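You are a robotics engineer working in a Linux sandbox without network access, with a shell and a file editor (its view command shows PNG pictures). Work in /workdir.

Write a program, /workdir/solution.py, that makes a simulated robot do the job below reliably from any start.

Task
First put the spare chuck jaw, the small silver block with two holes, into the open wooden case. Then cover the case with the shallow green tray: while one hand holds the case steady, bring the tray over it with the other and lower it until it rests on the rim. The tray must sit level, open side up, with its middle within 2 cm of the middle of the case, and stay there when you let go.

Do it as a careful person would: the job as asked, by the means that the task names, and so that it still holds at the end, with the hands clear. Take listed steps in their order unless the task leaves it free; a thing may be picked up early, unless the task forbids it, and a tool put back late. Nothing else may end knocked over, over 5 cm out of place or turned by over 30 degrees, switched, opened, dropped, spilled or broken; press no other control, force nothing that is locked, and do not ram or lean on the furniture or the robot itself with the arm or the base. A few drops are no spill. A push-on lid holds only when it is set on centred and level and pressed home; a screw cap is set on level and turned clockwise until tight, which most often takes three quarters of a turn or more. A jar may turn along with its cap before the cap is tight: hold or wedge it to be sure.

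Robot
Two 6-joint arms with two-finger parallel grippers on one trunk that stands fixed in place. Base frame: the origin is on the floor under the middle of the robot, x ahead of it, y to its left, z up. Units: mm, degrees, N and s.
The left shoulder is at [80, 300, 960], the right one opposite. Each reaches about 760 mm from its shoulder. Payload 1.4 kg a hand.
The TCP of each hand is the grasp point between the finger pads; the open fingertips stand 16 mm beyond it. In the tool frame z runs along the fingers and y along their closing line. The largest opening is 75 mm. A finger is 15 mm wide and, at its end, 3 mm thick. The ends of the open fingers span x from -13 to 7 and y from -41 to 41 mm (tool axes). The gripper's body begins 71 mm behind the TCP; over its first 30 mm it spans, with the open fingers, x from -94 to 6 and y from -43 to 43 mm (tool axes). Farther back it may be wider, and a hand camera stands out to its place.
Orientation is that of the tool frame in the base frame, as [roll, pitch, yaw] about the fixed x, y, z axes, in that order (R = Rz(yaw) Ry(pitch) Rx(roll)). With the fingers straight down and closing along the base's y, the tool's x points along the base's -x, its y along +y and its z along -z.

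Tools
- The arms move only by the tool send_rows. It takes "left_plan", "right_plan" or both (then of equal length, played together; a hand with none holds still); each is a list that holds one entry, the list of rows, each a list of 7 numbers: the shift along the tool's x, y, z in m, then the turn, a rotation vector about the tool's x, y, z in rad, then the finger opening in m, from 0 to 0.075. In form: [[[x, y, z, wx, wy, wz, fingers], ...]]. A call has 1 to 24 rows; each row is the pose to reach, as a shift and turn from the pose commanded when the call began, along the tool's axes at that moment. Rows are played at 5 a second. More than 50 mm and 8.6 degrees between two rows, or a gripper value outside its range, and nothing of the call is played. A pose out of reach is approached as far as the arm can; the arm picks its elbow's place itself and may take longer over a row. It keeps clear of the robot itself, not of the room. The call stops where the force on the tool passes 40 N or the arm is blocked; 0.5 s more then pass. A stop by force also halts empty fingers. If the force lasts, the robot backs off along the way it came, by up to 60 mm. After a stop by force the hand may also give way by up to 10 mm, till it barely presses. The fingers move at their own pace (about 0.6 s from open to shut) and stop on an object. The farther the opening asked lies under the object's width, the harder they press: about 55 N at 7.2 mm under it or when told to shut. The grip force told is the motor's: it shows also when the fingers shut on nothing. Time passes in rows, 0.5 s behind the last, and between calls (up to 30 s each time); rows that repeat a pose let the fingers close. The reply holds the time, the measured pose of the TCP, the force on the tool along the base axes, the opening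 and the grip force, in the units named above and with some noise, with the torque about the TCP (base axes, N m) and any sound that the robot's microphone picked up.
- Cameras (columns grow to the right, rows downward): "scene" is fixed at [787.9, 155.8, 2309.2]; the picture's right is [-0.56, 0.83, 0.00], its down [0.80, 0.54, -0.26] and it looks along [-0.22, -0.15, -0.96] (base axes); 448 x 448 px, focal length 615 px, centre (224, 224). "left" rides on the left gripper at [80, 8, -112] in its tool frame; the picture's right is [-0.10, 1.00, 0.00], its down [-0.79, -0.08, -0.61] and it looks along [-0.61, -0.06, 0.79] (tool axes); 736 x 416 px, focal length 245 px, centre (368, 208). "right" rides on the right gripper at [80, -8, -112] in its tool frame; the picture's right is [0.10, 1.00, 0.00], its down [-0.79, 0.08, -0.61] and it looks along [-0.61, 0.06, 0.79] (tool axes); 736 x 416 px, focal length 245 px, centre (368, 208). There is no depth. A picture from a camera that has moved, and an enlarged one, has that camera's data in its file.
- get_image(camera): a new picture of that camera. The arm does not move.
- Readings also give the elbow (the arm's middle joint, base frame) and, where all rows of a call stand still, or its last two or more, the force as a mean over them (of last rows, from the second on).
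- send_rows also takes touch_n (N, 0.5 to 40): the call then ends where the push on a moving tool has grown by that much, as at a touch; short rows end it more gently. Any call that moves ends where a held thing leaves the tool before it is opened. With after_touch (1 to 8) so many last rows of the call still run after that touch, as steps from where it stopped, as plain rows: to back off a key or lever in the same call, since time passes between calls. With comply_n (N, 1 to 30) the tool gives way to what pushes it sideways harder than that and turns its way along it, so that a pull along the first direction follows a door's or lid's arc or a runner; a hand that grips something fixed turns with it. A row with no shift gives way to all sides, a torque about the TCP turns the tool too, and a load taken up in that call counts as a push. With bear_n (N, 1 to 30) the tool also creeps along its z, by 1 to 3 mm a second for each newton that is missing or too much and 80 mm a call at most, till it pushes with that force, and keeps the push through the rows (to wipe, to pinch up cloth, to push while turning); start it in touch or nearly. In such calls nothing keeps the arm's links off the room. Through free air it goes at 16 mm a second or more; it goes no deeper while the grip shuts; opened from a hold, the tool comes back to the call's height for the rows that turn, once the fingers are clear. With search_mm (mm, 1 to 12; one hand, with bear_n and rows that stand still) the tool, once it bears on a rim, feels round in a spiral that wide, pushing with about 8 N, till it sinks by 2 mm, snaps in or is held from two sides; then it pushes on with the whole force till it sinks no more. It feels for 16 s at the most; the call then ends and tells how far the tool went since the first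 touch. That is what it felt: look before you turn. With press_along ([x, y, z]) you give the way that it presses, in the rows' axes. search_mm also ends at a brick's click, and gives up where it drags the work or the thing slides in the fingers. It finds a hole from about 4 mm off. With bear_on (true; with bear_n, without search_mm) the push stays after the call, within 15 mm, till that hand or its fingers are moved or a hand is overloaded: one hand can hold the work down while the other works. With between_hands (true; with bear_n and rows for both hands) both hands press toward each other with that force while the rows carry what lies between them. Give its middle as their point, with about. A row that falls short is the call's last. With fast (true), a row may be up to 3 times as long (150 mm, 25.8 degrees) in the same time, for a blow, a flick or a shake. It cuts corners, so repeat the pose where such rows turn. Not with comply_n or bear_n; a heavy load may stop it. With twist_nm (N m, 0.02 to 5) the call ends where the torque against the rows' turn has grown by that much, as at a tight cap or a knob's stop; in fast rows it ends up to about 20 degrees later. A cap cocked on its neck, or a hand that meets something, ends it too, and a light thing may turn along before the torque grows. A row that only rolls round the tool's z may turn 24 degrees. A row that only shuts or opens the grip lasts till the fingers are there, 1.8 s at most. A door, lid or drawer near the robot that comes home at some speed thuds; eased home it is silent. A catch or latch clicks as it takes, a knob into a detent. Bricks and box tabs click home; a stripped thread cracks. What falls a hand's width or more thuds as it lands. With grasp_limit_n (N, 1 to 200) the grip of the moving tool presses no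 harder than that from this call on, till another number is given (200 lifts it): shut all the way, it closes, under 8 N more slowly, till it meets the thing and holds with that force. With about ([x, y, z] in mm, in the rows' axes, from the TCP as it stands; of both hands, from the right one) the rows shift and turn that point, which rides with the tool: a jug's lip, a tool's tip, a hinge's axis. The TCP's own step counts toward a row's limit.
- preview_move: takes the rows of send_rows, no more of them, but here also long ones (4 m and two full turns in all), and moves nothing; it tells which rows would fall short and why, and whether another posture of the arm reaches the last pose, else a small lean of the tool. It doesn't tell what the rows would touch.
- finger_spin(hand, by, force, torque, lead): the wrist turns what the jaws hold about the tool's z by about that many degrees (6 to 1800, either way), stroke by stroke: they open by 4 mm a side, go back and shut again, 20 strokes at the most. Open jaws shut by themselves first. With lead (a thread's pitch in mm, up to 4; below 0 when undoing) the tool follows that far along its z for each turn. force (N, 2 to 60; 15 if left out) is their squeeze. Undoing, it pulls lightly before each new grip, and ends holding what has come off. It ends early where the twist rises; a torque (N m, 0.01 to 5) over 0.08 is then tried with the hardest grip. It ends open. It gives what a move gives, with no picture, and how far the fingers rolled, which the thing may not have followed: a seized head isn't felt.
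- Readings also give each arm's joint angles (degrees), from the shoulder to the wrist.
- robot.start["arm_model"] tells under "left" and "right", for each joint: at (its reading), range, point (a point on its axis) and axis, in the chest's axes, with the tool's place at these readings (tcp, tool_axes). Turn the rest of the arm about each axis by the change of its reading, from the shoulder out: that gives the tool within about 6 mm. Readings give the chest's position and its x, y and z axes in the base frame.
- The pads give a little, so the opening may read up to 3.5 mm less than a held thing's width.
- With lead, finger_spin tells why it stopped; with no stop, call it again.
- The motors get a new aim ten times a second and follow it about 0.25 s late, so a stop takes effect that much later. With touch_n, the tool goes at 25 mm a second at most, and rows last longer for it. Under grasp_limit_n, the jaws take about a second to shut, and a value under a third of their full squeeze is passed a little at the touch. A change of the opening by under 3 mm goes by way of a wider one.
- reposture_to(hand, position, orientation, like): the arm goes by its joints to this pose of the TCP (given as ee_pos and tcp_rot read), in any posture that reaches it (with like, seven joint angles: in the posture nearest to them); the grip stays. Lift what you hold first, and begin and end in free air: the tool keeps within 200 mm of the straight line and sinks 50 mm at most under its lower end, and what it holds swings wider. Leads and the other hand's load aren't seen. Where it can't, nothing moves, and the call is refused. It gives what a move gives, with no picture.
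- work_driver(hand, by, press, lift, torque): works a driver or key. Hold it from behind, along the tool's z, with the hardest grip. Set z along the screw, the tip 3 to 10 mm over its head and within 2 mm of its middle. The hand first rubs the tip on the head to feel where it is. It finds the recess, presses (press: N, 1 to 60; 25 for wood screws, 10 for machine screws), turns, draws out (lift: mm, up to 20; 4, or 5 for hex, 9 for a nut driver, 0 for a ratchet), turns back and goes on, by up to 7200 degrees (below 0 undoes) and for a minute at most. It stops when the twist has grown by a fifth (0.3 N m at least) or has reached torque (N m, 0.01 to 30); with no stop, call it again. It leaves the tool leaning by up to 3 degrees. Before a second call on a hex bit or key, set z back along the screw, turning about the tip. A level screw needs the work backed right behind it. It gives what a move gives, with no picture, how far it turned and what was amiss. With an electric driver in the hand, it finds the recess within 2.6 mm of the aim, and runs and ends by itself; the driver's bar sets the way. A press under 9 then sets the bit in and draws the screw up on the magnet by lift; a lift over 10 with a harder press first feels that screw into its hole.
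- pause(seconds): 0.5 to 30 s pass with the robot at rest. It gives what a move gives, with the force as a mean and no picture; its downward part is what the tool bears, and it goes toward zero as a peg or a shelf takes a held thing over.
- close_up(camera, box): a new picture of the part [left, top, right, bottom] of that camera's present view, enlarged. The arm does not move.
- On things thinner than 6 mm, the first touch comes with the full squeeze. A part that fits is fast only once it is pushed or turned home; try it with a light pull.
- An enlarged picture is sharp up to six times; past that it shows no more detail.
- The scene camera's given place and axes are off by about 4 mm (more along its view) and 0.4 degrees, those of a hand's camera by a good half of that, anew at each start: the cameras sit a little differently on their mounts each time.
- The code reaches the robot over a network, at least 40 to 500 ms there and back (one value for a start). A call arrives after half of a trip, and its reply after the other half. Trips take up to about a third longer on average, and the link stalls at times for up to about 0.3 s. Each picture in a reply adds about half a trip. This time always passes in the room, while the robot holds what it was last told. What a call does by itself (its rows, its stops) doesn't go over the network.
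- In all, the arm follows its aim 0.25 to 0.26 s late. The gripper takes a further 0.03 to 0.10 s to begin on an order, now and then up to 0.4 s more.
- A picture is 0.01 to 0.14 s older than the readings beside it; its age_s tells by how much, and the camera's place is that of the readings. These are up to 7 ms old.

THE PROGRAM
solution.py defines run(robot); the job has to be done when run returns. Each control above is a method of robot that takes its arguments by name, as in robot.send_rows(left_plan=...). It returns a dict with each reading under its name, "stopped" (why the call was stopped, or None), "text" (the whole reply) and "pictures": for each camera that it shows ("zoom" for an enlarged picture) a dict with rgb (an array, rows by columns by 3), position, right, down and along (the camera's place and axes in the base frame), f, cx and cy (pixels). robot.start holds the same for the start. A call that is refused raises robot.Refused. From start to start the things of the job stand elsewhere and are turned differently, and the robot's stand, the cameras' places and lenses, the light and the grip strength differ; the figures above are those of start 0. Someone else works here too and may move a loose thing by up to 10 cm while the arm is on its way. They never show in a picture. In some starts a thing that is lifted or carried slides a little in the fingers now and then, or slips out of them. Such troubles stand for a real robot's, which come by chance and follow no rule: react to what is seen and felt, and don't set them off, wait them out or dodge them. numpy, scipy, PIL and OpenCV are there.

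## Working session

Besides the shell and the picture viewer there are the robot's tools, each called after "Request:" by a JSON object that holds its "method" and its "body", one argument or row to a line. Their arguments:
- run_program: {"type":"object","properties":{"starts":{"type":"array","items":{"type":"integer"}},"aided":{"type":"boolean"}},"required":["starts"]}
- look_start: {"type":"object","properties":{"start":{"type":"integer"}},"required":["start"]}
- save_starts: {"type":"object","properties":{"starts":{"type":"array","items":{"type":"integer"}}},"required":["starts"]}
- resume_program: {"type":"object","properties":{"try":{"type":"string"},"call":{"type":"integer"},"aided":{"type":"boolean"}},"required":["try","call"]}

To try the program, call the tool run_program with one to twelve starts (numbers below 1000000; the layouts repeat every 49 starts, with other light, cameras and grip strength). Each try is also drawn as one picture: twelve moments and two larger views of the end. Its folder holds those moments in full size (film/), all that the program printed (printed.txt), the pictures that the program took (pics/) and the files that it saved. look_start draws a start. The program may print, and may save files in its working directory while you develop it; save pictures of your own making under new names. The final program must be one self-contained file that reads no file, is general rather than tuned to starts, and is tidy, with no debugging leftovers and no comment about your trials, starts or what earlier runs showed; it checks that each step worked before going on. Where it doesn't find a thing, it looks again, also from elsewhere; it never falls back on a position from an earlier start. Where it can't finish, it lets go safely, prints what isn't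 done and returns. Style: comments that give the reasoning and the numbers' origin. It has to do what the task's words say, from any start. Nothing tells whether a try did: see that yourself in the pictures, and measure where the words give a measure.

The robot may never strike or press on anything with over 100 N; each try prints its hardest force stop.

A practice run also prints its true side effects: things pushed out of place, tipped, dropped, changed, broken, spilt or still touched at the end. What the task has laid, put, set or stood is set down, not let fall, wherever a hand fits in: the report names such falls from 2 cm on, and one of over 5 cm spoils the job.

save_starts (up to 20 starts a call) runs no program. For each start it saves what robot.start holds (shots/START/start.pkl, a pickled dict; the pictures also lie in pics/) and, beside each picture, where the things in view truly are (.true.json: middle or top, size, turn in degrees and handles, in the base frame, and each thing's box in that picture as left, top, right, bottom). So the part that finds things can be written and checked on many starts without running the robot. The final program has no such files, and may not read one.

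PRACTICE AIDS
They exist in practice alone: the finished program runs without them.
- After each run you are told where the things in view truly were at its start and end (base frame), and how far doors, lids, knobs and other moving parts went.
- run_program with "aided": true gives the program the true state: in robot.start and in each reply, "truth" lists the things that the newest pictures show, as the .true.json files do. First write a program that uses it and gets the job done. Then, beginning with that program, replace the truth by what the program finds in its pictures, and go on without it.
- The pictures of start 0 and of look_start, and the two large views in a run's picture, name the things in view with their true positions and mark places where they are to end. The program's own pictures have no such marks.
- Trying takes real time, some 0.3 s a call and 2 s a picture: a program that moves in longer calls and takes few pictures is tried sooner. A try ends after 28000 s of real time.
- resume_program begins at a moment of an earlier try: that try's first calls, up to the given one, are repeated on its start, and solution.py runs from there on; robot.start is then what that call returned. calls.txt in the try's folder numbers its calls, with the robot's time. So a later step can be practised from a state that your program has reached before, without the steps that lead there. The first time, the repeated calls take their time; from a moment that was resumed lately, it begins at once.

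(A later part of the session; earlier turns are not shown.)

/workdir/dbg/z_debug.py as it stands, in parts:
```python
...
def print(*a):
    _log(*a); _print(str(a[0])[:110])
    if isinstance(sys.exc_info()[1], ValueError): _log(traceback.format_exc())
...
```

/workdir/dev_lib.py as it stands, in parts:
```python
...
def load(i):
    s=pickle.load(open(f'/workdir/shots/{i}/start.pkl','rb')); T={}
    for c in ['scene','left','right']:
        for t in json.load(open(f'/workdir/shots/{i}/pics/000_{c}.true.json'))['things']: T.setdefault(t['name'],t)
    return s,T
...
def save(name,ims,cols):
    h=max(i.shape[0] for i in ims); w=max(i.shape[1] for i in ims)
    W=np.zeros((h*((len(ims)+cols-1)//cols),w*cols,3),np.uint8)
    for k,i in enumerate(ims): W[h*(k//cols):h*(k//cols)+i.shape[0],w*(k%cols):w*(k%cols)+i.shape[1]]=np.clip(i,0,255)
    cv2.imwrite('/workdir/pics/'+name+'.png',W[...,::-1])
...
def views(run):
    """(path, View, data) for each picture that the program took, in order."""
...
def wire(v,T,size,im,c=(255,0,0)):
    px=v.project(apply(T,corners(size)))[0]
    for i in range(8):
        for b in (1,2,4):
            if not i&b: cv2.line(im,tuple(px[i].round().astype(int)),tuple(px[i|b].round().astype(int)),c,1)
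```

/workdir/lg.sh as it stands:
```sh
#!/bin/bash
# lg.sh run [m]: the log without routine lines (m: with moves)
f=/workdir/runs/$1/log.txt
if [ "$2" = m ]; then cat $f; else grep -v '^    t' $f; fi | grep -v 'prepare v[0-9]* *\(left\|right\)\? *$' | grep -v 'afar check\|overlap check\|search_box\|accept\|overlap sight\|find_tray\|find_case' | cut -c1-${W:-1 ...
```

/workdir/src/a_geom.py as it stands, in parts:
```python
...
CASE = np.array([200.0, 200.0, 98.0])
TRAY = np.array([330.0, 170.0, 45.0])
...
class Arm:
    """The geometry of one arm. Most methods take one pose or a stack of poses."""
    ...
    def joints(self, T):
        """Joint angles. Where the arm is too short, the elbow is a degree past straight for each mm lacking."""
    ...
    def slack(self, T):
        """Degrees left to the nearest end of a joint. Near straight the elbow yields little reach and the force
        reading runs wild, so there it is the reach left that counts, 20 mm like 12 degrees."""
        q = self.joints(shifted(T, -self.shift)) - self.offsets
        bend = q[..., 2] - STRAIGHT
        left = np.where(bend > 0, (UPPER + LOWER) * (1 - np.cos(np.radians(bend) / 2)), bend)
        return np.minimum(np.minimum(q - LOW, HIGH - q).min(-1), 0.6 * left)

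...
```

```bash
cd /workdir && W=190 ./lg.sh 015_start36 m | awk '/prepare v53/{f=1} f{print; n++} n>60{exit}'; W=190 ./lg.sh 015_start36 m | grep -B14 'prepare v53' | head -20
```

```text
  prepare v53 left truth [535.0, 584.0, 823.0] yaw -91.0 tilt 0 | est [525. 580. 849.] yaw 89 tilt 2.5
  fit_outline tray share 0.84 seen 232 diff [  1.4   0.6 -10.9   1.6   5.5   0.3] tilt 7.6
    t297.4 l n8  at [440. 580. 981.] err [ 4.  2. -1.  0. -1.  0.] F [-5. -2. -5.] w 2.2  
    t304.4 l n35  at [641. 325. 992.] err [ -18. -110.  -35.   -3.    7.  -35.] F [-4.  0. -2.] w 2.2  ["left hand out of reach, approached as far as the arm can: row 3 (row 3: the arm can't
  cross left slack -27
  prepare v54 left truth [593.0, 247.0, 921.0] yaw 160.0 tilt 1 | est [611. 245. 976.] yaw -20 tilt 7.1
  fit_outline tray share 0.81 seen 236 diff [  1.1   4.1 -10.2   4.8  -2.4  -0.4] tilt 12.2
  prepare v55  truth [594.0, 248.0, 924.0] yaw 160.0 tilt 1 | est [611. 247. 966.] yaw -21 tilt 12.2
  fit_from_afar tray_error tray share 0.56 seen 284 diff [-19.7   7.    1.9]
    t306.4 l n10  at [624. 314. 954.] err [ -14. -109.   -7.   -7.    3.  -31.] F [-9. -1. -4.] w 2.2 (left hand): the force on the tool passed its limit at 40 N (the readings 
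Setback: the left hand was stopped (stopped in row 3 (left hand): the force on the tool passed its limit at 40 N (the readings are from after the stop); the commanded pose is now the measure
    t307.8 l n6 T at [620. 313. 948.] err [  2. -12.   7.  -2.  -0.  -7.] F [11.  2.  2.] w 2.2 (left hand): the force on the tool passed its limit at 40 N (the readings 
    t309.4 l n5 T at [623. 315. 955.] err [ -1. -14.  -0.  -1.   1.  -6.] F [-12.  -2.  -4.] w 2.2 (left hand): the force on the tool passed its limit at 40 N (the readings ["left hand out o
    t310.8 l n5 T at [615. 314. 942.] err [  7. -11.  13.  -1.  -1.  -5.] F [5. 1. 1.] w 2.2 (left hand): the force on the tool changed by as much as was asked; the c 
    t312.6 l n8  at [617. 301. 954.] err [ -8. -97.   5.  -5.   3. -23.] F [-10.  -1.  -5.] w 2.2 (left hand): the force on the tool passed its limit at 40 N (the readings ["left hand out of
Setback: the left hand was stopped (stopped in row 4 (left hand): the force on the tool passed its limit at 40 N (the readings are from after the stop); the commanded pose is now the measure
    t313.8 r n1  at [437.  92. 897.] err [-0.  0. -0. -0. -0. -0.] F [-0. -1.  0.] w 24.0  
    t315.3 r n4 T at [436.  85. 897.] err [ 0. -2.  6.  0. -0.  0.] F [ 4.  4. -1.] w 24.0  
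    t316.9 r n4 T at [437.  77. 909.] err [-1. -0. -2.  0.  0.  0.] F [ 4.  4. -0.] w 24.0  
    t318.4 r n4 T at [437.  68. 914.] err [-1.  0.  1. -0. -0. -0.] F [ 6.  5. -0.] w 24.0  
    t319.7 r n3  at [436.  50. 927.] err [ 0. -0.  0. -0.  0.  0.] F [ 0.  1. -2.] w 24.0  
  prepare v56  truth [566.0, 229.0, 924.0] yaw 149.0 tilt 7 | est [573. 230. 940.] yaw -31 tilt 6.9
  prepare v57  truth [566.0, 229.0, 924.0] yaw 149.0 tilt 7 | est [573. 230. 940.] yaw -31 tilt 6.9
    t322.2 l n4  at [565. 300. 966.] err [ 4. -2. 15. -1. -2.  0.] F [13.  3.  2.] w 2.2  
    t329.8 l n30  at [408. 522. 951.] err [-1.  7.  9.  2.  0.  1.] F [ 5.  2. -1.] w 2.2  
  cross left slack 48
    t330.9 l n2  at [403. 526. 955.] err [ 5.  3.  4.  1. -1. -0.] F [-2. -0. -6.] w 2.2  
  prepare v58  truth [497.0, 534.0, 927.0] yaw -89.0 tilt 6 | est [489. 525. 945.] yaw 90 tilt 1.1
    t333.3 l n6  at [414. 535. 890.] err [ -7.  -6. -14.  -1.   1.  -0.] F [2. 1. 0.] w 2.2  
    t334.8 l n4 T at [412. 533. 879.] err [ 1.  0. -0. -0.  0. -0.] F [-2. -1. -2.] w 2.2  
    t336.4 l n4 T at [414. 534. 867.] err [-1. -1. -0.  0.  0. -0.] F [ 0. -1.  1.] w 2.2  
    t338.0 l n4 T at [416. 534. 859.] err [-4. -2. -4. -0.  1. -0.] F [-4.  0.  0.] w 2.2  
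    t339.5 l n4 T at [416. 535. 858.] err [ -5.  -3. -10.  -1.   1.  -0.] F [-3. -0.  5.] w 2.4  
    t341.1 l n4 T at [418. 537. 857.] err [ -7.  -5. -11.  -2.   2.  -0.] F [-4. -2.  8.] w 2.4  
    t342.4 l n3  at [412. 534. 858.] err [ 7.  4. 19.  1. -2. -0.] F [-5. -2. -0.] w 2.2  
  set_down 26.3
Setback: the left hand could not lower the tray to the bench.
    t344.0 l n4 T at [406. 530. 859.] err [ 3.  1. 10.  1. -1.  0.] F [ 1.  0. -4.] w 2.2  
    t345.5 l n4 T at [402. 524. 865.] err [ 7.  6.  7.  2. -2. -0.] F [ 2.  1. -5.] w 2.2  
    t347.1 l n4 T at [407. 527. 876.] err [0. 2. 0. 0. 0. 0.] F [ 3.  1. -4.] w 2.2  
    t348.2 l n2  at [409. 529. 877.] err [-1.  0. -1. -0.  0.  0.] F [ 1.  1. -1.] w 2.2  
  prepare v59  truth [503.0, 535.0, 850.0] yaw -89.0 tilt 7 | est [495. 527. 869.] yaw 90 tilt 0.5
  prepare v60  truth [503.0, 535.0, 850.0] yaw -89.0 tilt 7 | est [495. 527. 869.] yaw 90 tilt 0.5
    t351.1 l n6  at [404. 526. 956.] err [ 5.  3.  3. -0.  0. -0.] F [-2. -0. -6.] w 2.2  
    t352.7 l n4  at [408. 492. 965.] err [-1. -3. -5. -0. -0.  1.] F [ 4.  2. -1.] w 2.2  
  cross left slack 46
  prepare v61  truth [502.0, 500.0, 937.0] yaw -90.0 tilt 6 | est [495. 489. 956.] yaw 89 tilt 0.4
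    t355.1 l n6  at [411. 491. 884.] err [-4. -2. -8. -0.  1.  0.] F [-2.  1. -1.] w 2.2  
    t356.6 l n4 T at [412. 491. 872.] err [-1. -0. -0.  0.  0. -0.] F [-2.  0. -0.] w 2.2  
    t358.2 l n4 T at [412. 491. 861.] err [-2. -0. -0.  0. -0. -0.] F [2. 1. 0.] w 2.2  
    t359.7 l n4 T at [415. 493. 857.] err [-5. -2. -9. -1.  1. -0.] F [1. 1. 4.] w 2.2  
    t361.3 l n4 T at [418. 496. 856.] err [ -9.  -6. -11.  -2.   3.  -0.] F [-1. -0.  9.] w 2.4  
    t362.4 l n2  at [416. 495. 858.] err [ 3.  1. 14.  0. -1. -0.] F [-2. -0. -1.] w 2.2  
  set_down 25.6
Setback: the left hand could not lower the tray to the bench.
    t364.0 l n4 T at [404. 489. 860.] err [ 8.  2.  8.  0. -2.  0.] F [ 1.  2. -3.] w 2.2  
    t365.7 l n5 T at [404. 486. 870.] err [ 4.  3.  6.  1. -1.  0.] F [ 3.  2. -3.] w 2.2  
    t367.1 l n3 T at [405. 486. 875.] err [ 2.  3.  1.  1. -0.  0.] F [ 1.  1. -3.] w 2.2  
    t368.2 l n2  at [408. 488. 877.] err [-0.  1. -0.  0.  0.  0.] F [ 5.  2. -3.] w 2.2  
  prepare v62  truth [502.0, 494.0, 850.0] yaw -89.0 tilt 6 | est [494. 486. 868.] yaw 90 tilt 0.3
  prepare v63  truth [502.0, 494.0, 850.0] yaw -89.0 tilt 6 | est [494. 486. 868.] yaw 90 tilt 0.3
    t277.4 r n1  at [437.  92. 896.] err [ 1. -0.  1. -0.  0. -1.] F [-5. -4.  1.] w 9.9  
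    t280.2 l n10  at [451. 555. 952.] err [-1. -0. -8. -1.  1.  0.] F [-5. -3. -1.] w 37.6  
  cross left slack 35
    t282.5 l n6  at [449. 555. 871.] err [ 1. -0. -2. -0. -0. -0.] F [-4. -1.  2.] w 37.6  
  fit_outline tray share 0.86 seen 476 diff [-0.3  2.1  2.3 -0.   0.4 -0.4] tilt 0.4
  learn left [ -7.5 -15.6  -6.9  -1.5   2.9  -0.1]
    t284.9 l n4 T at [449. 563. 862.] err [ 0. -1. -1. -0. -0. -0.] F [-2. -1.  1.] w 37.6  
    t286.4 l n4 T at [449. 569. 851.] err [ 0. -1. -1. -0. -0. -0.] F [-1. -2.  1.] w 37.6  
    t287.9 l n4 T at [450. 575. 841.] err [-1.  1. -0. -0.  0.  0.] F [-0. -1.  2.] w 37.6  
    t289.5 l n4 T at [449. 581. 830.] err [ 0.  1.  2.  0. -0.  0.] F [-1. -1.  1.] w 37.6  
    t290.8 l n3 T at [447. 583. 824.] err [ 3.  2.  3.  0. -1.  0.] F [-6. -4. -0.] w 37.6  
    t292.0 l n2  at [450. 585. 826.] err [-1.  0.  1.  0.  0.  0.] F [-2. -1. -0.] w 37.6  
    t293.1 l n1  at [450. 586. 826.] err [-0. -1. -0. -0.  0. -0.] F [-1. -0. -0.] w 2.6  
    t294.7 l n4  at [444. 581. 855.] err [ 7.  4. 16.  1. -2.  0.] F [-0. -0. -2.] w 2.6  
  prepare v53 left truth [535.0, 584.0, 823.0] yaw -91.0 tilt 0 | est [525. 580. 849.] yaw 89 tilt 2.5
```

```bash
cd /workdir && ls runs/015_start36 | head -20; ls runs/015_start36/pics | sed -n 40,70p | tr '\n' ' '; grep -n '14[0-9]\.[0-9]' runs/015_start36/calls.txt | cut -c1-200; cat dev_lib.py
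```

```text
calls.txt
film
film.png
log.txt
pics
printed.txt
solution.py
v01.pkl
v02.pkl
v03.pkl
v04.pkl
v05.pkl
v06.pkl
v07.pkl
v08.pkl
v09.pkl
v10.pkl
v11.pkl
v12.pkl
v13.pkl
070_scene.png 071_left.json 071_left.png 073_scene.json 073_scene.png 074_right.json 074_right.png 084_scene.json 084_scene.png 086_scene.json 086_scene.png 087_left.json 087_left.png 097_left.json 097_left.png 103_left.json 103_left.png 104_zoom.json 104_zoom.png 115_scene.json 115_scene.png 116_zoom.json 116_zoom.png 122_scene.json 122_scene.png 141_scene.json 141_scene.png 142_zoom.json 142_zoom.png 143_zoom.json 143_zoom.png 82:82 141.8 s send_rows
83:83 144.1 s send_rows
84:84 144.3 s get_image
85:85 144.7 s close_up
86:86 146.0 s send_rows
87:87 147.7 s send_rows
88:88 149.2 s send_rows
import glob,pickle,json,numpy as np
np.set_printoptions(precision=1,suppress=True,linewidth=170)
for f in sorted(glob.glob('/workdir/src/*.py')): exec(compile(open(f).read(),f,'exec'))
def load(i):
    s=pickle.load(open(f'/workdir/shots/{i}/start.pkl','rb')); T={}
    for c in ['scene','left','right']:
        for t in json.load(open(f'/workdir/shots/{i}/pics/000_{c}.true.json'))['things']: T.setdefault(t['name'],t)
    return s,T
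NAMES={'jaw':'soft chuck jaw','case':'small wooden case','tray':'finished parts tray'}
def tpose(T,n):
    t=T[NAMES[n]]; return standing(t['centre'],t['yaw'],t['foot_top_z'][0])
def rpose(r,h): return pose(r[h+'_ee_pos'],Rotation.from_euler('xyz',r[h+'_tcp_rot'],degrees=True).as_matrix())
def save(name,ims,cols):
    h=max(i.shape[0] for i in ims); w=max(i.shape[1] for i in ims)
    W=np.zeros((h*((len(ims)+cols-1)//cols),w*cols,3),np.uint8)
    for k,i in enumerate(ims): W[h*(k//cols):h*(k//cols)+i.shape[0],w*(k%cols):w*(k%cols)+i.shape[1]]=np.clip(i,0,255)
    cv2.imwrite('/workdir/pics/'+name+'.png',W[...,::-1])
def draw(v,name,T,im=None,c=(255,0,0)):
    im=v.rgb.copy() if im is None else im
    pts=outline(name,T,v.T[:3,3])[0]; px,d=v.project(apply(T,pts))
    for u in px[d>20]:
        if abs(u).max()<2000: cv2.circle(im,(int(u[0]),int(u[1])),1,c,-1)
    return im
def anchor(T):
    if 'deburrer switch' in T: return np.array(T['deburrer switch']['centre'][:2])+[92,0]
    if 'deburring cone' in T: return np.array(T['deburring cone']['centre'][:2])
    return np.array(T['gauge slide']['centre'][:2])+[52,-295]
def pic(path):
    j=json.load(open(path.replace('.png','.json'))); j=dict(j); j['rgb']=cv2.imread(path)[...,::-1].copy(); return j
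def views(run):
    """(path, View, data) for each picture that the program took, in order."""
    ps=[p for p in sorted(glob.glob(run+'/pics/*.png')) if not p.split('/')[-1].startswith('000_')]
    out=[]
    for k,p in enumerate(ps):
        try: d=pickle.load(open(f'{run}/v{k+1:02d}.pkl','rb'))
        except FileNotFoundError: break
        v=View(pic(p)); v.T=d['T']; v.white=d['white']; v.hidden=np.unpackbits(d['hidden'])[:v.hidden.size].reshape(v.hidden.shape)
        out.append((p,v,d))
    return out
def wire(v,T,size,im,c=(255,0,0)):
    px=v.project(apply(T,corners(size)))[0]
    for i in range(8):
        for b in (1,2,4):
            if not i&b: cv2.line(im,tuple(px[i].round().astype(int)),tuple(px[i|b].round().astype(int)),c,1)
```

```bash
cd /workdir && cat src/b_vision.py
```

```text
# ---------------------------------------------------------------- pictures

class View:
    """A picture with its camera."""

    def __init__(self, picture):
        self.rgb = np.asarray(picture["rgb"], np.float32)
        axes = np.array([picture["right"], picture["down"], picture["along"]], float).T
        self.T = pose(picture["position"], Rotation.from_matrix(axes).as_matrix())
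        self.f = float(picture["f"])
        self.centre = np.array([picture["cx"], picture["cy"]], float)
        self.size = np.array(self.rgb.shape[1::-1])
        self.hidden = np.zeros(self.rgb.shape[:2], np.uint8)
        self.white = np.ones(3, np.float32)

    def project(self, points):
        """Pixels and depths of points."""
        local = apply(inv(self.T), points)
        return self.centre + self.f * local[..., :2] / np.maximum(local[..., 2:], 1e-3), local[..., 2]

    def on_plane(self, pixels, z):
        """Where the rays through pixels meet the level plane at height z."""
        flat = (np.asarray(pixels, float) - self.centre) / self.f
        rays = np.concatenate([flat, np.ones_like(flat[..., :1])], -1) @ self.T[:3, :3].T
        return self.T[:3, 3] + rays * (z - self.T[2, 3]) / np.minimum(rays[..., 2:], -1e-3)

    def sample(self, image, pixels, outside=0.0):
        at = (np.asarray(pixels) - 0.5).astype(np.float32)
        flat = at.reshape(1, -1, 2) if at.ndim < 3 else at
        values = cv2.remap(image, flat, None, cv2.INTER_LINEAR, borderValue=outside)
        return values.reshape(at.shape[:-1] + image.shape[2:])

    def paint(self, points, radius=0.0, into=None):
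        """Fill the picture of the convex hull of points, grown by a radius in mm."""
        mask = np.zeros_like(self.hidden) if into is None else into
        pixels, depth = self.project(points)
        ahead = depth > 15
        if ahead.any():
            ring = np.exp(2j * np.pi * np.arange(10) / 10)
            grown = (pixels[ahead] @ [1, 1j])[:, None] + ring * (radius * self.f / depth[ahead, None])
            grown = np.clip(np.stack([grown.real, grown.imag], -1).reshape(-1, 2) - 0.5, -9000, 9000)
            cv2.fillConvexPoly(mask, cv2.convexHull(np.round(grown * 8).astype(np.int32)), 1, shift=3)
        return mask

    def grey(self):
        """The camera's colour cast: bench, floor and walls are grey and fill most of a whole picture."""
        pixels = self.rgb[::4, ::4].reshape(-1, 3)
        top, low = pixels.max(1), pixels.min(1)
        dull = pixels[(low > 50) & (top < 245) & (top - low < 0.33 * top) & (pixels[:, 0] < pixels[:, 2] + 8)]
        if len(dull) < 50:
            return np.ones(3, np.float32)
        return np.median(dull / dull.mean(1, keepdims=True), 0)

    def channels(self):
        return np.moveaxis(cv2.GaussianBlur(self.rgb, (0, 0), 0.7) / self.white, -1, 0)

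    def tint(self, name):
        """A thing's colour against grey of any brightness. It is linear, so it is at half height on an edge."""
        r, g, b = self.channels()
        return g - (r + b) / 2 if name == "tray" else r - b

    def colour(self, name):
        """Positive on pixels that have a thing's colour, negative elsewhere."""
        r, g, b = self.channels()
        total = r + g + b + 30
        if name == "tray":
            return (np.minimum(g - r, g - b) - 4) / total - 0.045
        if name == "case":
            # Overexposed wood loses half its warmth. Overexposed white gains some once the cast is taken out,
            # so blue has to be low as it came, too.
            red, blue = r * self.white[0], b * self.white[2]
            warm = np.minimum(r - b - np.where(red > 248, 0.035, 0.075) * total, red - blue - 0.025 * total)
            return np.minimum(warm, 3 * np.minimum(r - 0.97 * g, g - 0.66 * r)) / total
        if name == "red":
            return (r - 1.6 * np.maximum(g, b)) / total
        return np.minimum(np.minimum(r, g) - 2 * b, 2 * (r - 0.9 * g)) / total     # yellow

    def mask(self, name):
        """1 on the pixels of a thing's colour and on white highlights between them."""
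        mask = (self.colour(name) > 0).astype(np.uint8)
        return mask | cv2.morphologyEx(mask, cv2.MORPH_CLOSE, np.ones((15, 15))) & (self.rgb.min(-1) > 225)

    def hide(self, arm, T, opening, margin):
        """Mark what an arm covers, with a margin in mm."""
        for points, radius in hand_parts(opening):
            self.paint(apply(T, points), radius + margin, self.hidden)
        if np.linalg.norm(self.T[:3, 3] - T[:3, 3]) > 160:      # not this hand's own camera
            for points, radius in arm.camera_parts:
                self.paint(apply(T, points), radius + margin, self.hidden)
            links = arm.points(arm.joints(T))
            for k, radius in enumerate(LINK_RADII):
                self.paint(spread_along(links[k:k + 2], 40.0), radius + margin, self.hidden)

    def without_tray(self):
        """This picture with the tray marked as hiding what is under it."""
        view = copy.copy(self)
        view.hidden = self.hidden | cv2.dilate(self.mask("tray"), np.ones((5, 5)))
        return view

    def covers(self, points):
        """The share of these points that is in the picture and not hidden."""
        pixels, depth = self.project(points)
        return np.mean((self.sample(self.hidden.astype(np.float32), pixels, 1.0) < 0.5) & (depth > 25))


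# Size; radii of the lower, upper and upright edges; how far the walls draw in towards the foot.
# The tray has a rolled lip that stands out by 1 mm.
SHAPES = {"case": (CASE, (3.0, 4.0, 4.0), 0.0), "tray": (TRAY + [2, 2, 0], (2.0, 1.0, 9.0), 4.0)}


def outline(name, T, eye, spacing=4.0):
    """Points along a thing's outline as seen from eye, in the thing's frame,
    each with its edge's direction and the outward normal there."""
    size, rounding, taper = SHAPES[name]
    eye = apply(inv(T), eye)
    points, alongs, normals = [], [], []
    for k in range(3):
        for signs in ((-1, -1), (-1, 1), (1, -1), (1, 1)):
            faces = np.delete(np.eye(3), k, 0) * np.array(signs)[:, None]
            ends = faces.sum(0) + np.outer([-1, 1], np.eye(3)[k])
            radius = rounding[2 if k == 2 else int(ends[0, 2] > 0)]
            ends = ends * (size / 2 - np.outer(ends[:, 2] < 0, [taper, taper, 0])) + size[2] / 2 * UP
            faces = unit(faces - np.outer(faces[:, 2] == 0, UP) * taper / size[2])
            # An edge is on the outline where one of its two faces is turned to the eye and the other is not.
            if np.prod(faces @ (eye - ends[0])) > 0:
                continue
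            along, length = unit(ends[1] - ends[0]), np.linalg.norm(ends[1] - ends[0])
            axis = ends[0] - radius * faces.sum(0)
            normal = unit(np.cross(along, eye - axis))
            normal *= np.sign(normal @ faces.sum(0))
            trim = 2 + rounding[0 if k == 2 else 2]
            steps = np.arange(trim, length - trim, spacing)
            if name == "tray" and k == 0 and signs[1] < 0:
                steps = steps[abs(steps - length / 2) > 60]     # a white label covers the middle of a long wall
            points.append(axis + radius * normal + steps[:, None] * along)
            alongs.append(np.tile(along, (len(steps), 1)))
            normals.append(np.tile(normal, (len(steps), 1)))
    return np.vstack(points), np.vstack(alongs), np.vstack(normals)


class Fit:
    """A fitted pose, with what supports it."""

    def __init__(self, T, share=0.0, seen=0.0, weight=np.zeros((6, 6)), pull=np.zeros(6)):
        self.T = T
        self.share = share      # part of the outline in view that was found where the pose has it
        self.seen = seen        # length of outline found, mm
        # What the picture alone says of the step from the starting pose: weight @ step = pull.
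        self.weight, self.pull = weight, pull


def find_edges(view, name, maps, T, scope):
    """For points on the outline of a pose, the nearest place across it where the thing's colour ends.
    Gives the points, their normals in the picture, the edges' pixels and which were found."""
    inside, tint = maps
    points, alongs, normals = outline(name, T, view.T[:3, 3])
    pixels, depth = view.project(apply(T, points))
    along = unit(view.project(apply(T, points + alongs))[0] - pixels)
    across = along[:, ::-1] * [1, -1]
    across *= np.sign(((view.project(apply(T, points + normals))[0] - pixels) * across).sum(1))[:, None]
    hidden = view.hidden.astype(np.float32)
    keep = (depth > 25) & (view.sample(hidden, pixels, 1.0) < 0.5)
    points, pixels, across = points[keep], pixels[keep], across[keep]
    if len(points) == 0:
        return points, across, pixels, np.zeros(0, bool)
    steps = np.arange(-scope - 4, scope + 5)
    lines = pixels[:, None] + steps[None, :, None] * across[:, None]
    runs = np.lib.stride_tricks.sliding_window_view
    window = runs(view.sample(inside, lines), 9, axis=1)
    blocked = runs(view.sample(hidden, lines, 1.0), 9, axis=1).max(-1) > 0.1
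    step = (window[..., :4].mean(-1) - window[..., 5:].mean(-1)) * ~blocked
    offsets = steps[4:-4]
    best = np.argmax(np.where(step > 0.6, step - 0.3 * abs(offsets) / scope, 0), 1)
    rows = np.arange(len(best))
    found = step[rows, best] > 0.6
    edges = pixels + offsets[best, None] * across
    # The mask's rim depends on its threshold; the steepest fall of the tint does not.
    # Shading on the rounded edges puts that fall half a pixel inside the outline.
    fine = np.arange(-3.5, 3.6, 0.5)
    profile = view.sample(tint, edges[:, None] + fine[None, :, None] * across[:, None])
    fall = np.maximum(profile[:, :-1] - profile[:, 1:], 0) ** 2 + 1e-6
    edges = edges + ((fall @ (fine[1:] - 0.25)) / fall.sum(1) + 0.5)[:, None] * across
    clear = ~blocked[:, scope]
    return points[clear | found], across[clear | found], edges[clear | found], found[clear | found]


def fit_outline(view, name, start, sigma, pivot, scope):
    """Move the pose `start` until its outline lies on the rim of the thing's colour. sigma says how far
    start may be out (3 shifts, 3 turns about pivot); it holds whatever the picture leaves open.
    Edges are sought within `scope` pixels at first, then ever closer."""
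    maps = view.mask(name).astype(np.float32), view.tint(name)
    sigma, step = np.asarray(sigma, float), np.zeros(6)
    for r in [r for r in (80, 80, 56, 40, 40, 28, 20, 14, 10, 7, 5, 4, 4) if r <= scope]:
        points, across, edges, found = find_edges(view, name, maps, moved(start, step, pivot), r)
        if found.sum() < 12:
            return Fit(start)
        points, across, edges = points[found], across[found], edges[found]

        def misses(x):
            return ((view.project(apply(moved(start, x, pivot), points))[0] - edges) * across).sum(1)

        for _ in range(3):
            miss = misses(step)
            slopes = np.stack([(misses(step + 0.01 * e) - miss) / 0.01 for e in np.eye(6)], 1)
            # Neighbouring points err alike, so a dozen of them count as one measurement good to 0.7 px.
            weight = 1 / (1 + (miss / (0.3 * r)) ** 2) ** 2 / (12 * max(0.7, 0.1 * r) ** 2)
            normal = slopes.T @ (weight[:, None] * slopes) + np.diag(sigma ** -2)
            step = step - np.linalg.solve(normal, slopes.T @ (weight * miss) + step / sigma ** 2)
    good = (abs(misses(step)) < 2.0).sum()
    return Fit(moved(start, step, pivot), good / len(found), 4.0 * good, normal - np.diag(sigma ** -2), normal @ step)


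def fit_from_afar(view, name, start, scope=28):
    """Fit place and heading in the scene camera. Its distance is uncertain by about 8 mm, which changes
    a thing's size in the picture: the fit may slide along the line of sight, and is slid back afterwards."""
    fit = fit_outline(view, name, start, [30, 30, 8, 0.3, 0.3, 15], start[:3, 3], scope)
    ray = fit.T[:3, 3] - view.T[:3, 3]
    fit.T = shifted(fit.T, ray * (start[2, 3] - fit.T[2, 3]) / ray[2])
    return fit


def despeckled(mask):
    return cv2.morphologyEx(mask.astype(np.uint8), cv2.MORPH_OPEN, np.ones((3, 3)))


def overlap(view, name, T):
    """How well the patch of a thing's colour matches its shape at this pose, where it can be seen: 0 to 1.
    An outline may fit on two edges when the thing has slid along them; its area does not."""
    shape = (view.paint(apply(T, corners(SHAPES[name][0]))) > 0) & (view.hidden == 0)
    labels = cv2.connectedComponents(despeckled(view.mask(name) & (view.hidden == 0)))[1]
    patch = np.isin(labels, labels[shape]) & (labels > 0)
    return (patch & shape).sum() / max((patch | shape).sum(), 1)


def foreign_area(view, case):
    """Area in mm2 of the largest patch seen through the case's opening that is not wood, nor dark like a finger."""
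    inside = view.paint(apply(case, corners(CASE - [30, 30, 0])[1::2])) > 0
    wood = view.colour("case") > 0
    if not (inside & wood).any():
        return 0.0
    light = view.rgb.mean(-1)
    mask = inside & ~wood & (view.hidden == 0) & (light > 0.45 * np.median(light[inside & wood]))
    stats = cv2.connectedComponentsWithStats(despeckled(mask))[2]
    depth = view.project(case[:3, 3] + JAW[2] * UP)[1]
    return stats[1:, cv2.CC_STAT_AREA].max(initial=0) * (depth / view.f) ** 2


# The part of the bench that is searched: all that the arms reach, x and y.
WORK_LOW, WORK_HIGH = np.array([200.0, -560.0]), np.array([780.0, 800.0])


def search_box(view, name, z=BENCH):
    """Find the case or the tray standing level at height z anywhere in the work area: a Fit, or None."""
    size = SHAPES[name][0]
    mask = despeckled(view.mask(name) & (view.hidden == 0))
    count, labels, stats, middles = cv2.connectedComponentsWithStats(mask)
    places = view.on_plane(middles, z + size[2] / 2)[:, :2]
    blobs = [k for k in range(1, count) if np.all((places[k] > WORK_LOW) & (places[k] < WORK_HIGH))]
    if not blobs:
        return None
    # Each pixel votes for or against being covered by the thing; hidden pixels abstain.
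    votes = np.where(view.hidden > 0, 0, 2.0 * mask - 1).astype(np.float32)
    biggest = max(blobs, key=lambda k: stats[k, cv2.CC_STAT_AREA])
    home, best = places[biggest], (0.0, None)
    for yaw in range(0, 90 if name == "case" else 180, 10):
        T = standing(home, yaw, z)
        shape = view.paint(apply(T, corners(size)))
        x, y, w, h = cv2.boundingRect(shape)
        if w * h == 0:
            continue
        total = cv2.filter2D(votes, -1, shape[y:y + h, x:x + w].astype(np.float32), anchor=(0, 0),
                             borderType=cv2.BORDER_CONSTANT)
        top, left = max(0, y - h), max(0, x - w)
        _, score, _, (u, v) = cv2.minMaxLoc(total[top:y + h, left:x + w])
        if score / shape.sum() > best[0]:
            middle = middles[biggest] + (left + u - x, top + v - y)
            best = (score / shape.sum(), standing(view.on_plane(middle, z + size[2] / 2), yaw, z))
    if best[0] < 0.2:
        return None
    return fit_from_afar(view, name, best[1], 14)


def search_machines(view):
    """The x and y of the deburrer's axis, from its yellow cup, its red switch and the gauge's red knob,
    of which any one may be out of sight; None if too little of them shows."""
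    axes = np.stack(np.meshgrid(np.arange(520, 920, 3.0), np.arange(-480, 0, 3.0)), -1)
    red, yellow = ((view.colour(name) > 0).astype(np.float32) for name in ("red", "yellow"))
    ring = [(np.cos(a), np.sin(a)) for a in np.arange(12) * np.pi / 6]

    def share(mask, offsets):
        at = [np.concatenate([axes + (x, y), np.full(axes.shape[:2] + (1,), z)], -1) for x, y, z in offsets]
        return np.mean([view.sample(mask, view.project(points)[0]) for points in at], 0)

    score = share(yellow, [(34 * x, 34 * y, 932) for x, y in ring])
    score -= share(yellow, [(62 * x, 62 * y, 932) for x, y in ring])
    for (x0, y0, z), radius in (((-92, 0, 845), 10), ((-75, 295, 884), 5)):
        score += share(red, [(x0 + radius * x, y0 + radius * y, z) for x, y in ring])
        score -= 1.5 * share(red, [(x0 + 35 * x, y0 + 35 * y, z) for x, y in ring])
    _, best, _, (column, row) = cv2.minMaxLoc(cv2.GaussianBlur(score, (0, 0), 1.0))
    return axes[row, column] if best > 0.9 else None


HOLES = 15.0       # the jaw's two dark sockets lie this far either side of its middle


def search_jaw(view, low, high, size=JAW, marked=True, cell=1.5, keep=3):
    """The likeliest places of the jaw between the corners low and high, as (score, pose), best first.
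    Its silver mirrors the room and may be as grey as the bench, so the marks are two dark spots on a plain
    face, and edges round that face. After a fall the spots may not be on top; then only the edges count."""
    middle = (np.asarray(low) + high) / 2
    steps = np.arange(-1, 1, cell / (np.linalg.norm(high - middle) + 60)) * (np.linalg.norm(high - middle) + 60)
    grid = np.stack(np.meshgrid(steps, steps), -1)
    pixels, depth = view.project(np.concatenate([grid + middle, np.full(grid.shape[:2] + (1,), BENCH + size[2])], -1))
    blur = max(0.5, 0.4 * cell * view.f / max(np.median(depth), 50))
    rgb = view.sample(cv2.GaussianBlur(view.rgb, (0, 0), blur), pixels) / view.white
    light = np.log(rgb.mean(-1) + 12)
    unfit = (view.sample(view.hidden.astype(np.float32), pixels, 1.0) > 0.3) | (depth < 25)
    unfit |= (np.ptp(rgb, axis=-1) > 0.3 * rgb.max(-1)) | (rgb.mean(-1) < 0.35 * np.median(view.rgb))
    disc = cv2.getStructuringElement(cv2.MORPH_ELLIPSE, (int(12 / cell) | 1,) * 2)
    spots = cv2.GaussianBlur(cv2.morphologyEx(light, cv2.MORPH_BLACKHAT, disc), (0, 0), 1.2 / cell)
    slack_disc = np.ones((3, 3))
    length, width = int(size[0] / cell), int(size[1] / cell)
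    found = []
    for yaw in range(0, 180, 5):
        spin = cv2.getRotationMatrix2D((-steps[0] / cell,) * 2, yaw, 1.0)
        level, dark, bad = (cv2.warpAffine(a.astype(np.float32), spin, light.shape, borderMode=cv2.BORDER_REPLICATE)
                            for a in (light, spots, unfit))
        across, along = (np.minimum(abs(cv2.Sobel(level, -1, dx, 1 - dx)) / 0.4, 1) for dx in (0, 1))

        def both(image, offset, axis):
            return [np.roll(image, sign * round(offset / cell), axis) for sign in (-1, 1)]

        sides = both(cv2.dilate(cv2.blur(across - along, (length - 4, 1)), slack_disc), size[1] / 2, 0)
        sides += both(cv2.dilate(cv2.blur(along - across, (1, width - 4)), slack_disc), size[0] / 2, 1)
        edges = np.mean(np.sqrt(np.maximum(sides, 0)), 0)
        rough = np.maximum(across, along)
        if marked:
            holes = np.minimum(*both(cv2.dilate(dark, slack_disc), HOLES, 1))
            plain = np.mean(both(cv2.blur(rough, (int(8 / cell), int(20 / cell))), 29, 1), 0)
            score = np.sqrt(np.clip(holes / 0.5, 0, 1)) * (edges - 0.5 * plain)
        else:
            score = edges - cv2.blur(rough, (length - int(10 / cell), width - int(10 / cell)))
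        score -= 2 * np.maximum(cv2.blur(bad, (length, width)) - 0.12, 0)
        _, best, _, at = cv2.minMaxLoc(score)
        xy = middle + turn(UP, yaw)[:2, :2] @ (steps[0] + cell * np.array(at))
        if np.all((xy > low) & (xy < high)):
            found.append((best, standing(xy, yaw)))
    found.sort(key=lambda item: -item[0])
    return [(score, T) for k, (score, T) in enumerate(found)
            if all(gap(T, other)[0] > 30 for _, other in found[:k])][:keep]


def edge_score(view, slopes, T, size, shifts):
    """How clearly the visible edges of a box show in the picture, from 0 to 1, for each of many shifts of it."""
    eye, ends, pieces = apply(inv(T), view.T[:3, 3]), corners(size), []
    for a, b in ends[EDGES]:
        outward = np.sign(a - size[2] / 2 * UP) * (a == b)
        if (outward * unit(eye - a)).max() > 0.05:
            # Along a piece of some 30 mm the brightness steps one way, so its slope is averaged with its sign.
            count = int(np.linalg.norm(b - a) / 30)
            pieces.append(np.linspace(a, b, 8 * count + 2)[1:-1].reshape(count, 8, 3))
    pieces = apply(T, np.concatenate(pieces))
    pixels = view.project(pieces)[0]
    along = unit(pixels[:, -1] - pixels[:, 0])
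    slope = view.sample(slopes, view.project(pieces.reshape(-1, 3) + shifts[:, None])[0])
    slope = slope.reshape(len(shifts), len(pieces), 8, 2).mean(2)
    step = np.maximum(abs((slope * along[:, ::-1] * [1, -1]).sum(-1)) - abs((slope * along).sum(-1)), 0)
    return (step / (step + 0.02)).mean(1)      # a step of 5 % in brightness counts half


def fit_jaw(view, T, size):
    """Fit the jaw's whole box in a hand's picture, which gives its distance too: first coarsely within
    26 mm of the pose T, then finely. Gives the score and the pose."""
    ray = unit(apply(T, size[2] / 2 * UP) - view.T[:3, 3])
    across = unit(np.cross(ray, view.T[:3, 1]))
    axes = np.array([across, np.cross(ray, across), ray])
    free = 1 - cv2.dilate(view.hidden, np.ones((5, 5)))
    for blur, step, wide, deep, yaw in ((1.8, 2, 26, 24, 8), (1.0, 1, 3, 9, 3)):
        light = cv2.GaussianBlur(np.log(view.rgb.mean(-1) + 20), (0, 0), blur)
        slopes = np.stack(np.gradient(light)[::-1], -1) * free[..., None] * np.float32(blur)
        sideways = np.arange(-wide, wide + 1, step)
        shifts = combinations(sideways, sideways, np.arange(-deep, deep + 1, 3 * step)) @ axes
        turned = [T @ standing((0, 0), angle, 0) for angle in np.linspace(-yaw, yaw, 5)]
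        scores = np.array([edge_score(view, slopes, start, size, shifts) for start in turned])
        i, j = np.unravel_index(scores.argmax(), scores.shape)
        T = shifted(turned[i], shifts[j])
    return scores.max(), T


def point_fit(expected, seen, pivot):
    """A Fit that says no more than that a point is seen, to about 2 mm, away from where it was expected."""
    slopes = np.hstack([np.eye(3), np.radians(np.cross(np.eye(3), expected - pivot)).T]) / 2.0
    return Fit(pose(seen), weight=slopes.T @ slopes, pull=slopes.T @ (seen - expected) / 2.0)
```

```bash
cd /workdir && cat > dev_x1.py <<'E'
from dev_lib import *
V=views('runs/015_start36')
a=Arm('left')
ims=[]
for k in (24,25,26,27,53,54):
    p,v,d=V[k-1]
    T=d['hands']['left'][0]; L=d['hands']['left'][2]
    print(k,p.split('/')[-1],a.joints(T), a.slack(T), T[:3,3])
    im=v.rgb.copy(); wire(v,T@L[1],TRAY,im); wire(v,d['at']['case'],CASE,im,(0,0,255))
    ims.append(cv2.resize(im,None,fx=416/im.shape[0],fy=416/im.shape[0]))
    j=json.load(open(p.replace('.png','.json'))); print({k:j[k] for k in j if k not in('right','down','along')})
save('x1',ims,2)
E
python3 dev_x1.py; cat runs/015_start36/printed.txt | head -30 | cut -c1-200
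```

```text
24 097_left.png [ 25.6  38.   84.1  49.2  24.5 -61.4] 38.839576057800606 [440.4 520.1 847.5]
{'position': [442.8, 412.6, 914.1], 'f': 244.9, 'cx': 368.0, 'cy': 208.0, 'age_s': 0.047}
25 103_left.png [ -4.6  65.5   6.5  81.8 -11.9  33.9] -7.3035535302680605 [613.6 244.8 973.2]
{'position': [520.1, 326.6, 1035.1], 'f': 244.9, 'cx': 368.0, 'cy': 208.0, 'age_s': 0.043}
26 104_zoom.png [ -4.6  65.5   6.5  81.8 -11.9  33.9] -7.3035535302680605 [613.6 244.8 973.2]
{'position': [178.2, 511.6, 1961.4], 'f': 1233.0, 'cx': 268.8, 'cy': 319.2, 'age_s': 0.048}
27 115_scene.png [ -5.9  70.    6.6  82.3 -14.4  31. ] -7.124443719776251 [606.5 223.9 929.9]
{'position': [178.2, 511.6, 1961.4], 'f': 440.4, 'cx': 224.0, 'cy': 224.0, 'age_s': 0.099}
53 208_left.png [ 30.1  39.1  82.2  41.3  29.5 -54.2] 46.73955533425337 [443.7 581.4 855.3]
{'position': [442.6, 468.1, 906.7], 'f': 244.9, 'cx': 368.0, 'cy': 208.0, 'age_s': 0.032}
54 213_left.png [  5.2  64.7   6.8  73.9 -14.9  21. ] -6.992100139496812 [640.8 324.8 991.7]
{'position': [520.0, 379.8, 1030.5], 'f': 244.9, 'cx': 368.0, 'cy': 208.0, 'age_s': 0.024}
Setback: the left hand was stopped (stopped in row 2 (left hand): the force on the tool passed its limit at 40
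Setback: the left hand was stopped (stopped in row 2 (left hand): the force on the tool passed its limit at 40
Setback: the tray has been moved.
Setback: the left hand was stopped (stopped in row 3 (left hand): the force on the tool passed its limit at 40
Setback: the left hand was stopped (stopped in row 4 (left hand): the force on the tool passed its limit at 40
Setback: the left hand could not lower the tray to the bench.
Setback: the left hand could not lower the tray to the bench.
Setback: the left hand could not lower the tray to the bench.
Setback: the left hand could not lower the tray to the bench.
Setback: the left hand could not lower the tray to the bench.
Setback: the left hand could not lower the tray to the bench.
Setback: the left hand could not lower the tray to the bench.
Done: the jaw is in the case and the tray rests on the rim, 0 mm from the middle.
```

View /workdir/pics/x1.png

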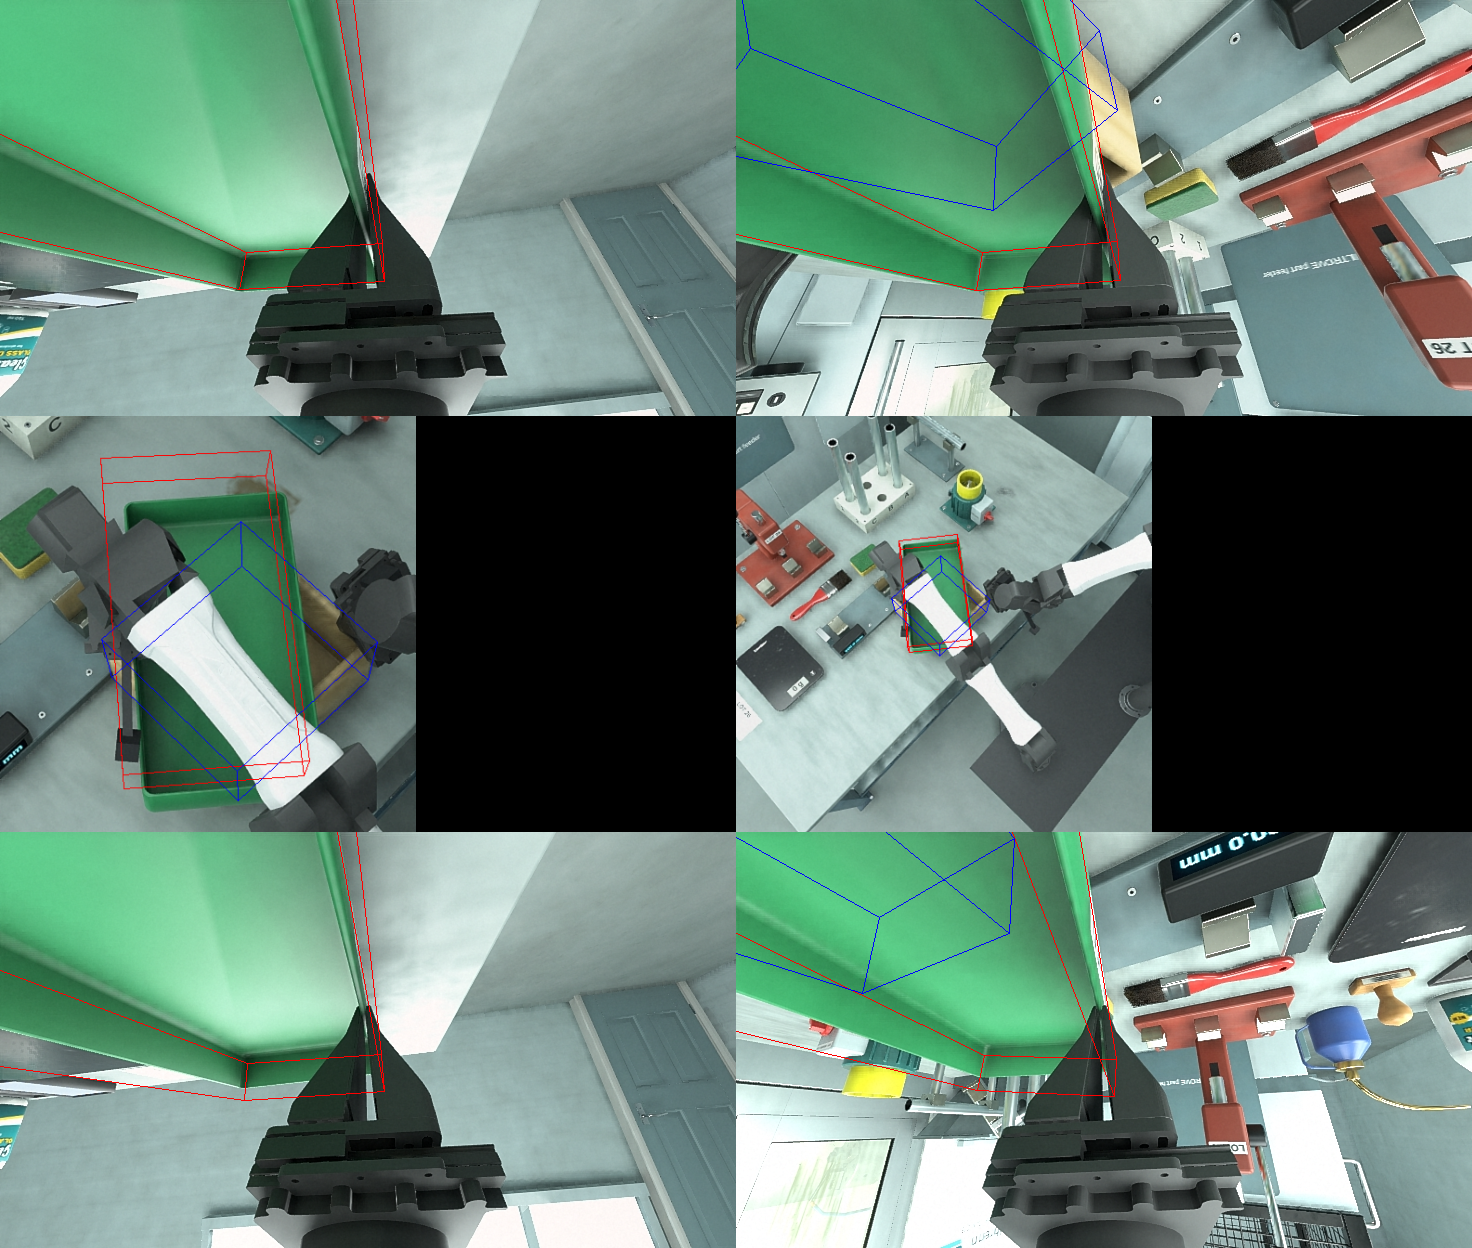

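```bash
cd /workdir && cat > solution.py <<'E'
def run(robot):
    s=robot.start
    for k in s:
        if k.startswith('left'): print(k,s[k])
    for i in range(3):
        r=robot.pause(seconds=1)
        print(r['left_ee_pos'],r['left_tcp_rot'],r['left_joint angles'],r['left_force'])
        r=robot.get_image(camera='scene')
        print([(t['centre'],t['tilt']) for t in r['truth'] if 'tray' in t['name']])
E
python3 - <<'E'
import pickle
s=pickle.load(open('/workdir/shots/36/start.pkl','rb'))
for j in s['arm_model']['left']['joints'] if isinstance(s['arm_model']['left'],dict) and 'joints' in s['arm_model']['left'] else [s['arm_model']['left']]: print(j)
E
```

```text
{'at': [0.0, 26.69, 0.0, 93.1, 59.49, 90.47, -0.26], 'range': [[-148.0, 173.0], [-88.0, 118.0], [0.0, 0.0], [2.0, 175.0], [-88.0, 88.0], [2.0, 178.0], [-118.0, 118.0]], 'point': [[60.0, 300.0, -40.9], [80.0, 300.0, 0.0], [80.0, 300.0, 0.0], [198.6, 300.0, 235.9], [441.0, 300.0, 166.2], [481.4, 300.0, 92.7], [442.4, 300.3, 56.9]], 'axis': [[0.0, 0.0, -1.0], [0.0, 1.0, 0.0], [0.0, 0.0, 0.0], [0.0, 1.0, 0.0], [0.0, 1.0, 0.0], [0.9999, 0.0, 0.0125], [-0.0125, -0.0082, 0.9999]], 'slides': [False, False, False, False, False, False, False], 'tcp': [400.0, 301.6, -74.6], 'tool_axes': [[-0.9999, 0.0046, -0.0125], [0.0045, 1.0, 0.0082], [0.0125, 0.0082, -0.9999]]}
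```

Request:
{"method": "resume_program", "body": {
  "try": "015_start36",
  "call": 83,
  "aided": true
}}

```text
start 36: the program ran to its end; ended at 151 s after 6 calls; force stops 1, the hardest at 40 N; side effects: small case is still touched; finished tray is still touched; picture: runs/016_start36/film.png
truly, at the start (base frame, mm): soft chuck jaw middle [428.0, 11.0, 820.0], turned 13.0 degrees; small wooden case middle [540.0, 152.0, 849.0], turned -180.0 degrees; finished parts tray middle [537.0, 531.0, 822.0], turned -90.0 degrees; deburrer switch middle [648.0, -190.0, 842.0], turned to -40.0 degrees (shut -40.0, open 40.0); gauge slide middle [688.0, 105.0, 845.0], slid to 0.0 (shut 0.0, open 56.0); deburring cone middle [740.0, -190.0, 918.0], turned to 0.0 degrees (shut 0.0, open 360.0); parts scale tare button middle [664.0, 555.0, 819.0], slid to -0.0 (shut 0.0, open 2.0); sponge middle [830.0, 192.0, 816.0]
truly, at the end (base frame, mm): soft chuck jaw middle [543.0, 151.0, 830.0], turned -1.0 degrees; small wooden case middle [537.0, 156.0, 849.0], turned 178.0 degrees; finished parts tray middle [542.0, 182.0, 927.0], turned 139.0 degrees; gauge slide middle [688.0, 105.0, 845.0], slid to 0.0 (shut 0.0, open 56.0); sponge middle [830.0, 192.0, 816.0]; chip brush middle [845.0, 380.0, 808.0], turned -92.0 degrees; deburrer switch middle [648.0, -190.0, 842.0], turned to -40.0 degrees (shut -40.0, open 40.0); parts scale tare button middle [664.0, 555.0, 819.0], slid to -0.0 (shut 0.0, open 2.0); deburring cone middle [740.0, -190.0, 918.0], turned to 0.0 degrees (shut 0.0, open 360.0); faced tube middle [955.0, 80.0, 949.0], turned -100.0 degrees; press ram middle [970.0, 380.0, 1013.0], slid to -0.0 (shut 0.0, open 40.0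); parts scale middle [750.0, 610.0, 809.0], turned -90.0 degrees
truly, parts that move: deburrer switch turns from -40 (shut) to 40 (open) degrees: -40 at the start, -40 to -40 on the way, -40 at the end; gauge slide slides from 0 (shut) to 56 (open) mm: 0 at the start, 0 to 0 on the way, 0 at the end; deburring cone turns from 0 (shut) to 360 (open) degrees: 0 at the start, 0 to 0 on the way, 0 at the end; parts scale tare button slides from 0 (shut) to 2 (open) mm: -0 at the start, -0 to -0 on the way, -0 at the end; press ram slides from 0 (shut) to 40 (open) mm: -0 at the start, -0 to -0 on the way, -0 at the end; press lever turns from 0 (shut) to 70 (open) degrees: -0 at the start, -0 to -0 on the way, -0 at the end
left_ee_pos [615.3, 245.6, 977.7]
left_tcp_rot [172.3, 30.7, 136.6]
left_force [-3.8, -0.1, -3.1]
left_wrist_torque [0.16, -0.25, 0.02]
left_grip_width 2.6
left_gripper_force 57.7
left_joint angles [4.4, 56.9, 0.0, 22.9, 71.0, 77.7, -33.7]
left_elbow [301.2, 281.1, 1104.0]
left joints allow a turn about the tool's z of [80.0, 0.0]
[598.9, 246.5, 935.0] [178.1, 24.7, 138.9] [4.3, 60.1, 0.0, 24.8, 73.8, 77.1, -33.9] [4.6, -0.5, 0.1]
[([539.0, 184.0, 930.0], 3)]
[606.5, 243.4, 938.9] [177.5, 26.8, 138.3] [4.3, 60.1, 0.0, 24.3, 72.2, 76.2, -33.9] [10.4, -0.9, 1.1]
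[([542.0, 182.0, 927.0], 3)]
[606.4, 243.4, 938.8] [177.5, 26.8, 138.3] [4.3, 60.1, 0.0, 24.3, 72.2, 76.2, -33.9] [10.9, -0.9, 0.9]
[([542.0, 182.0, 927.0], 3)]
```

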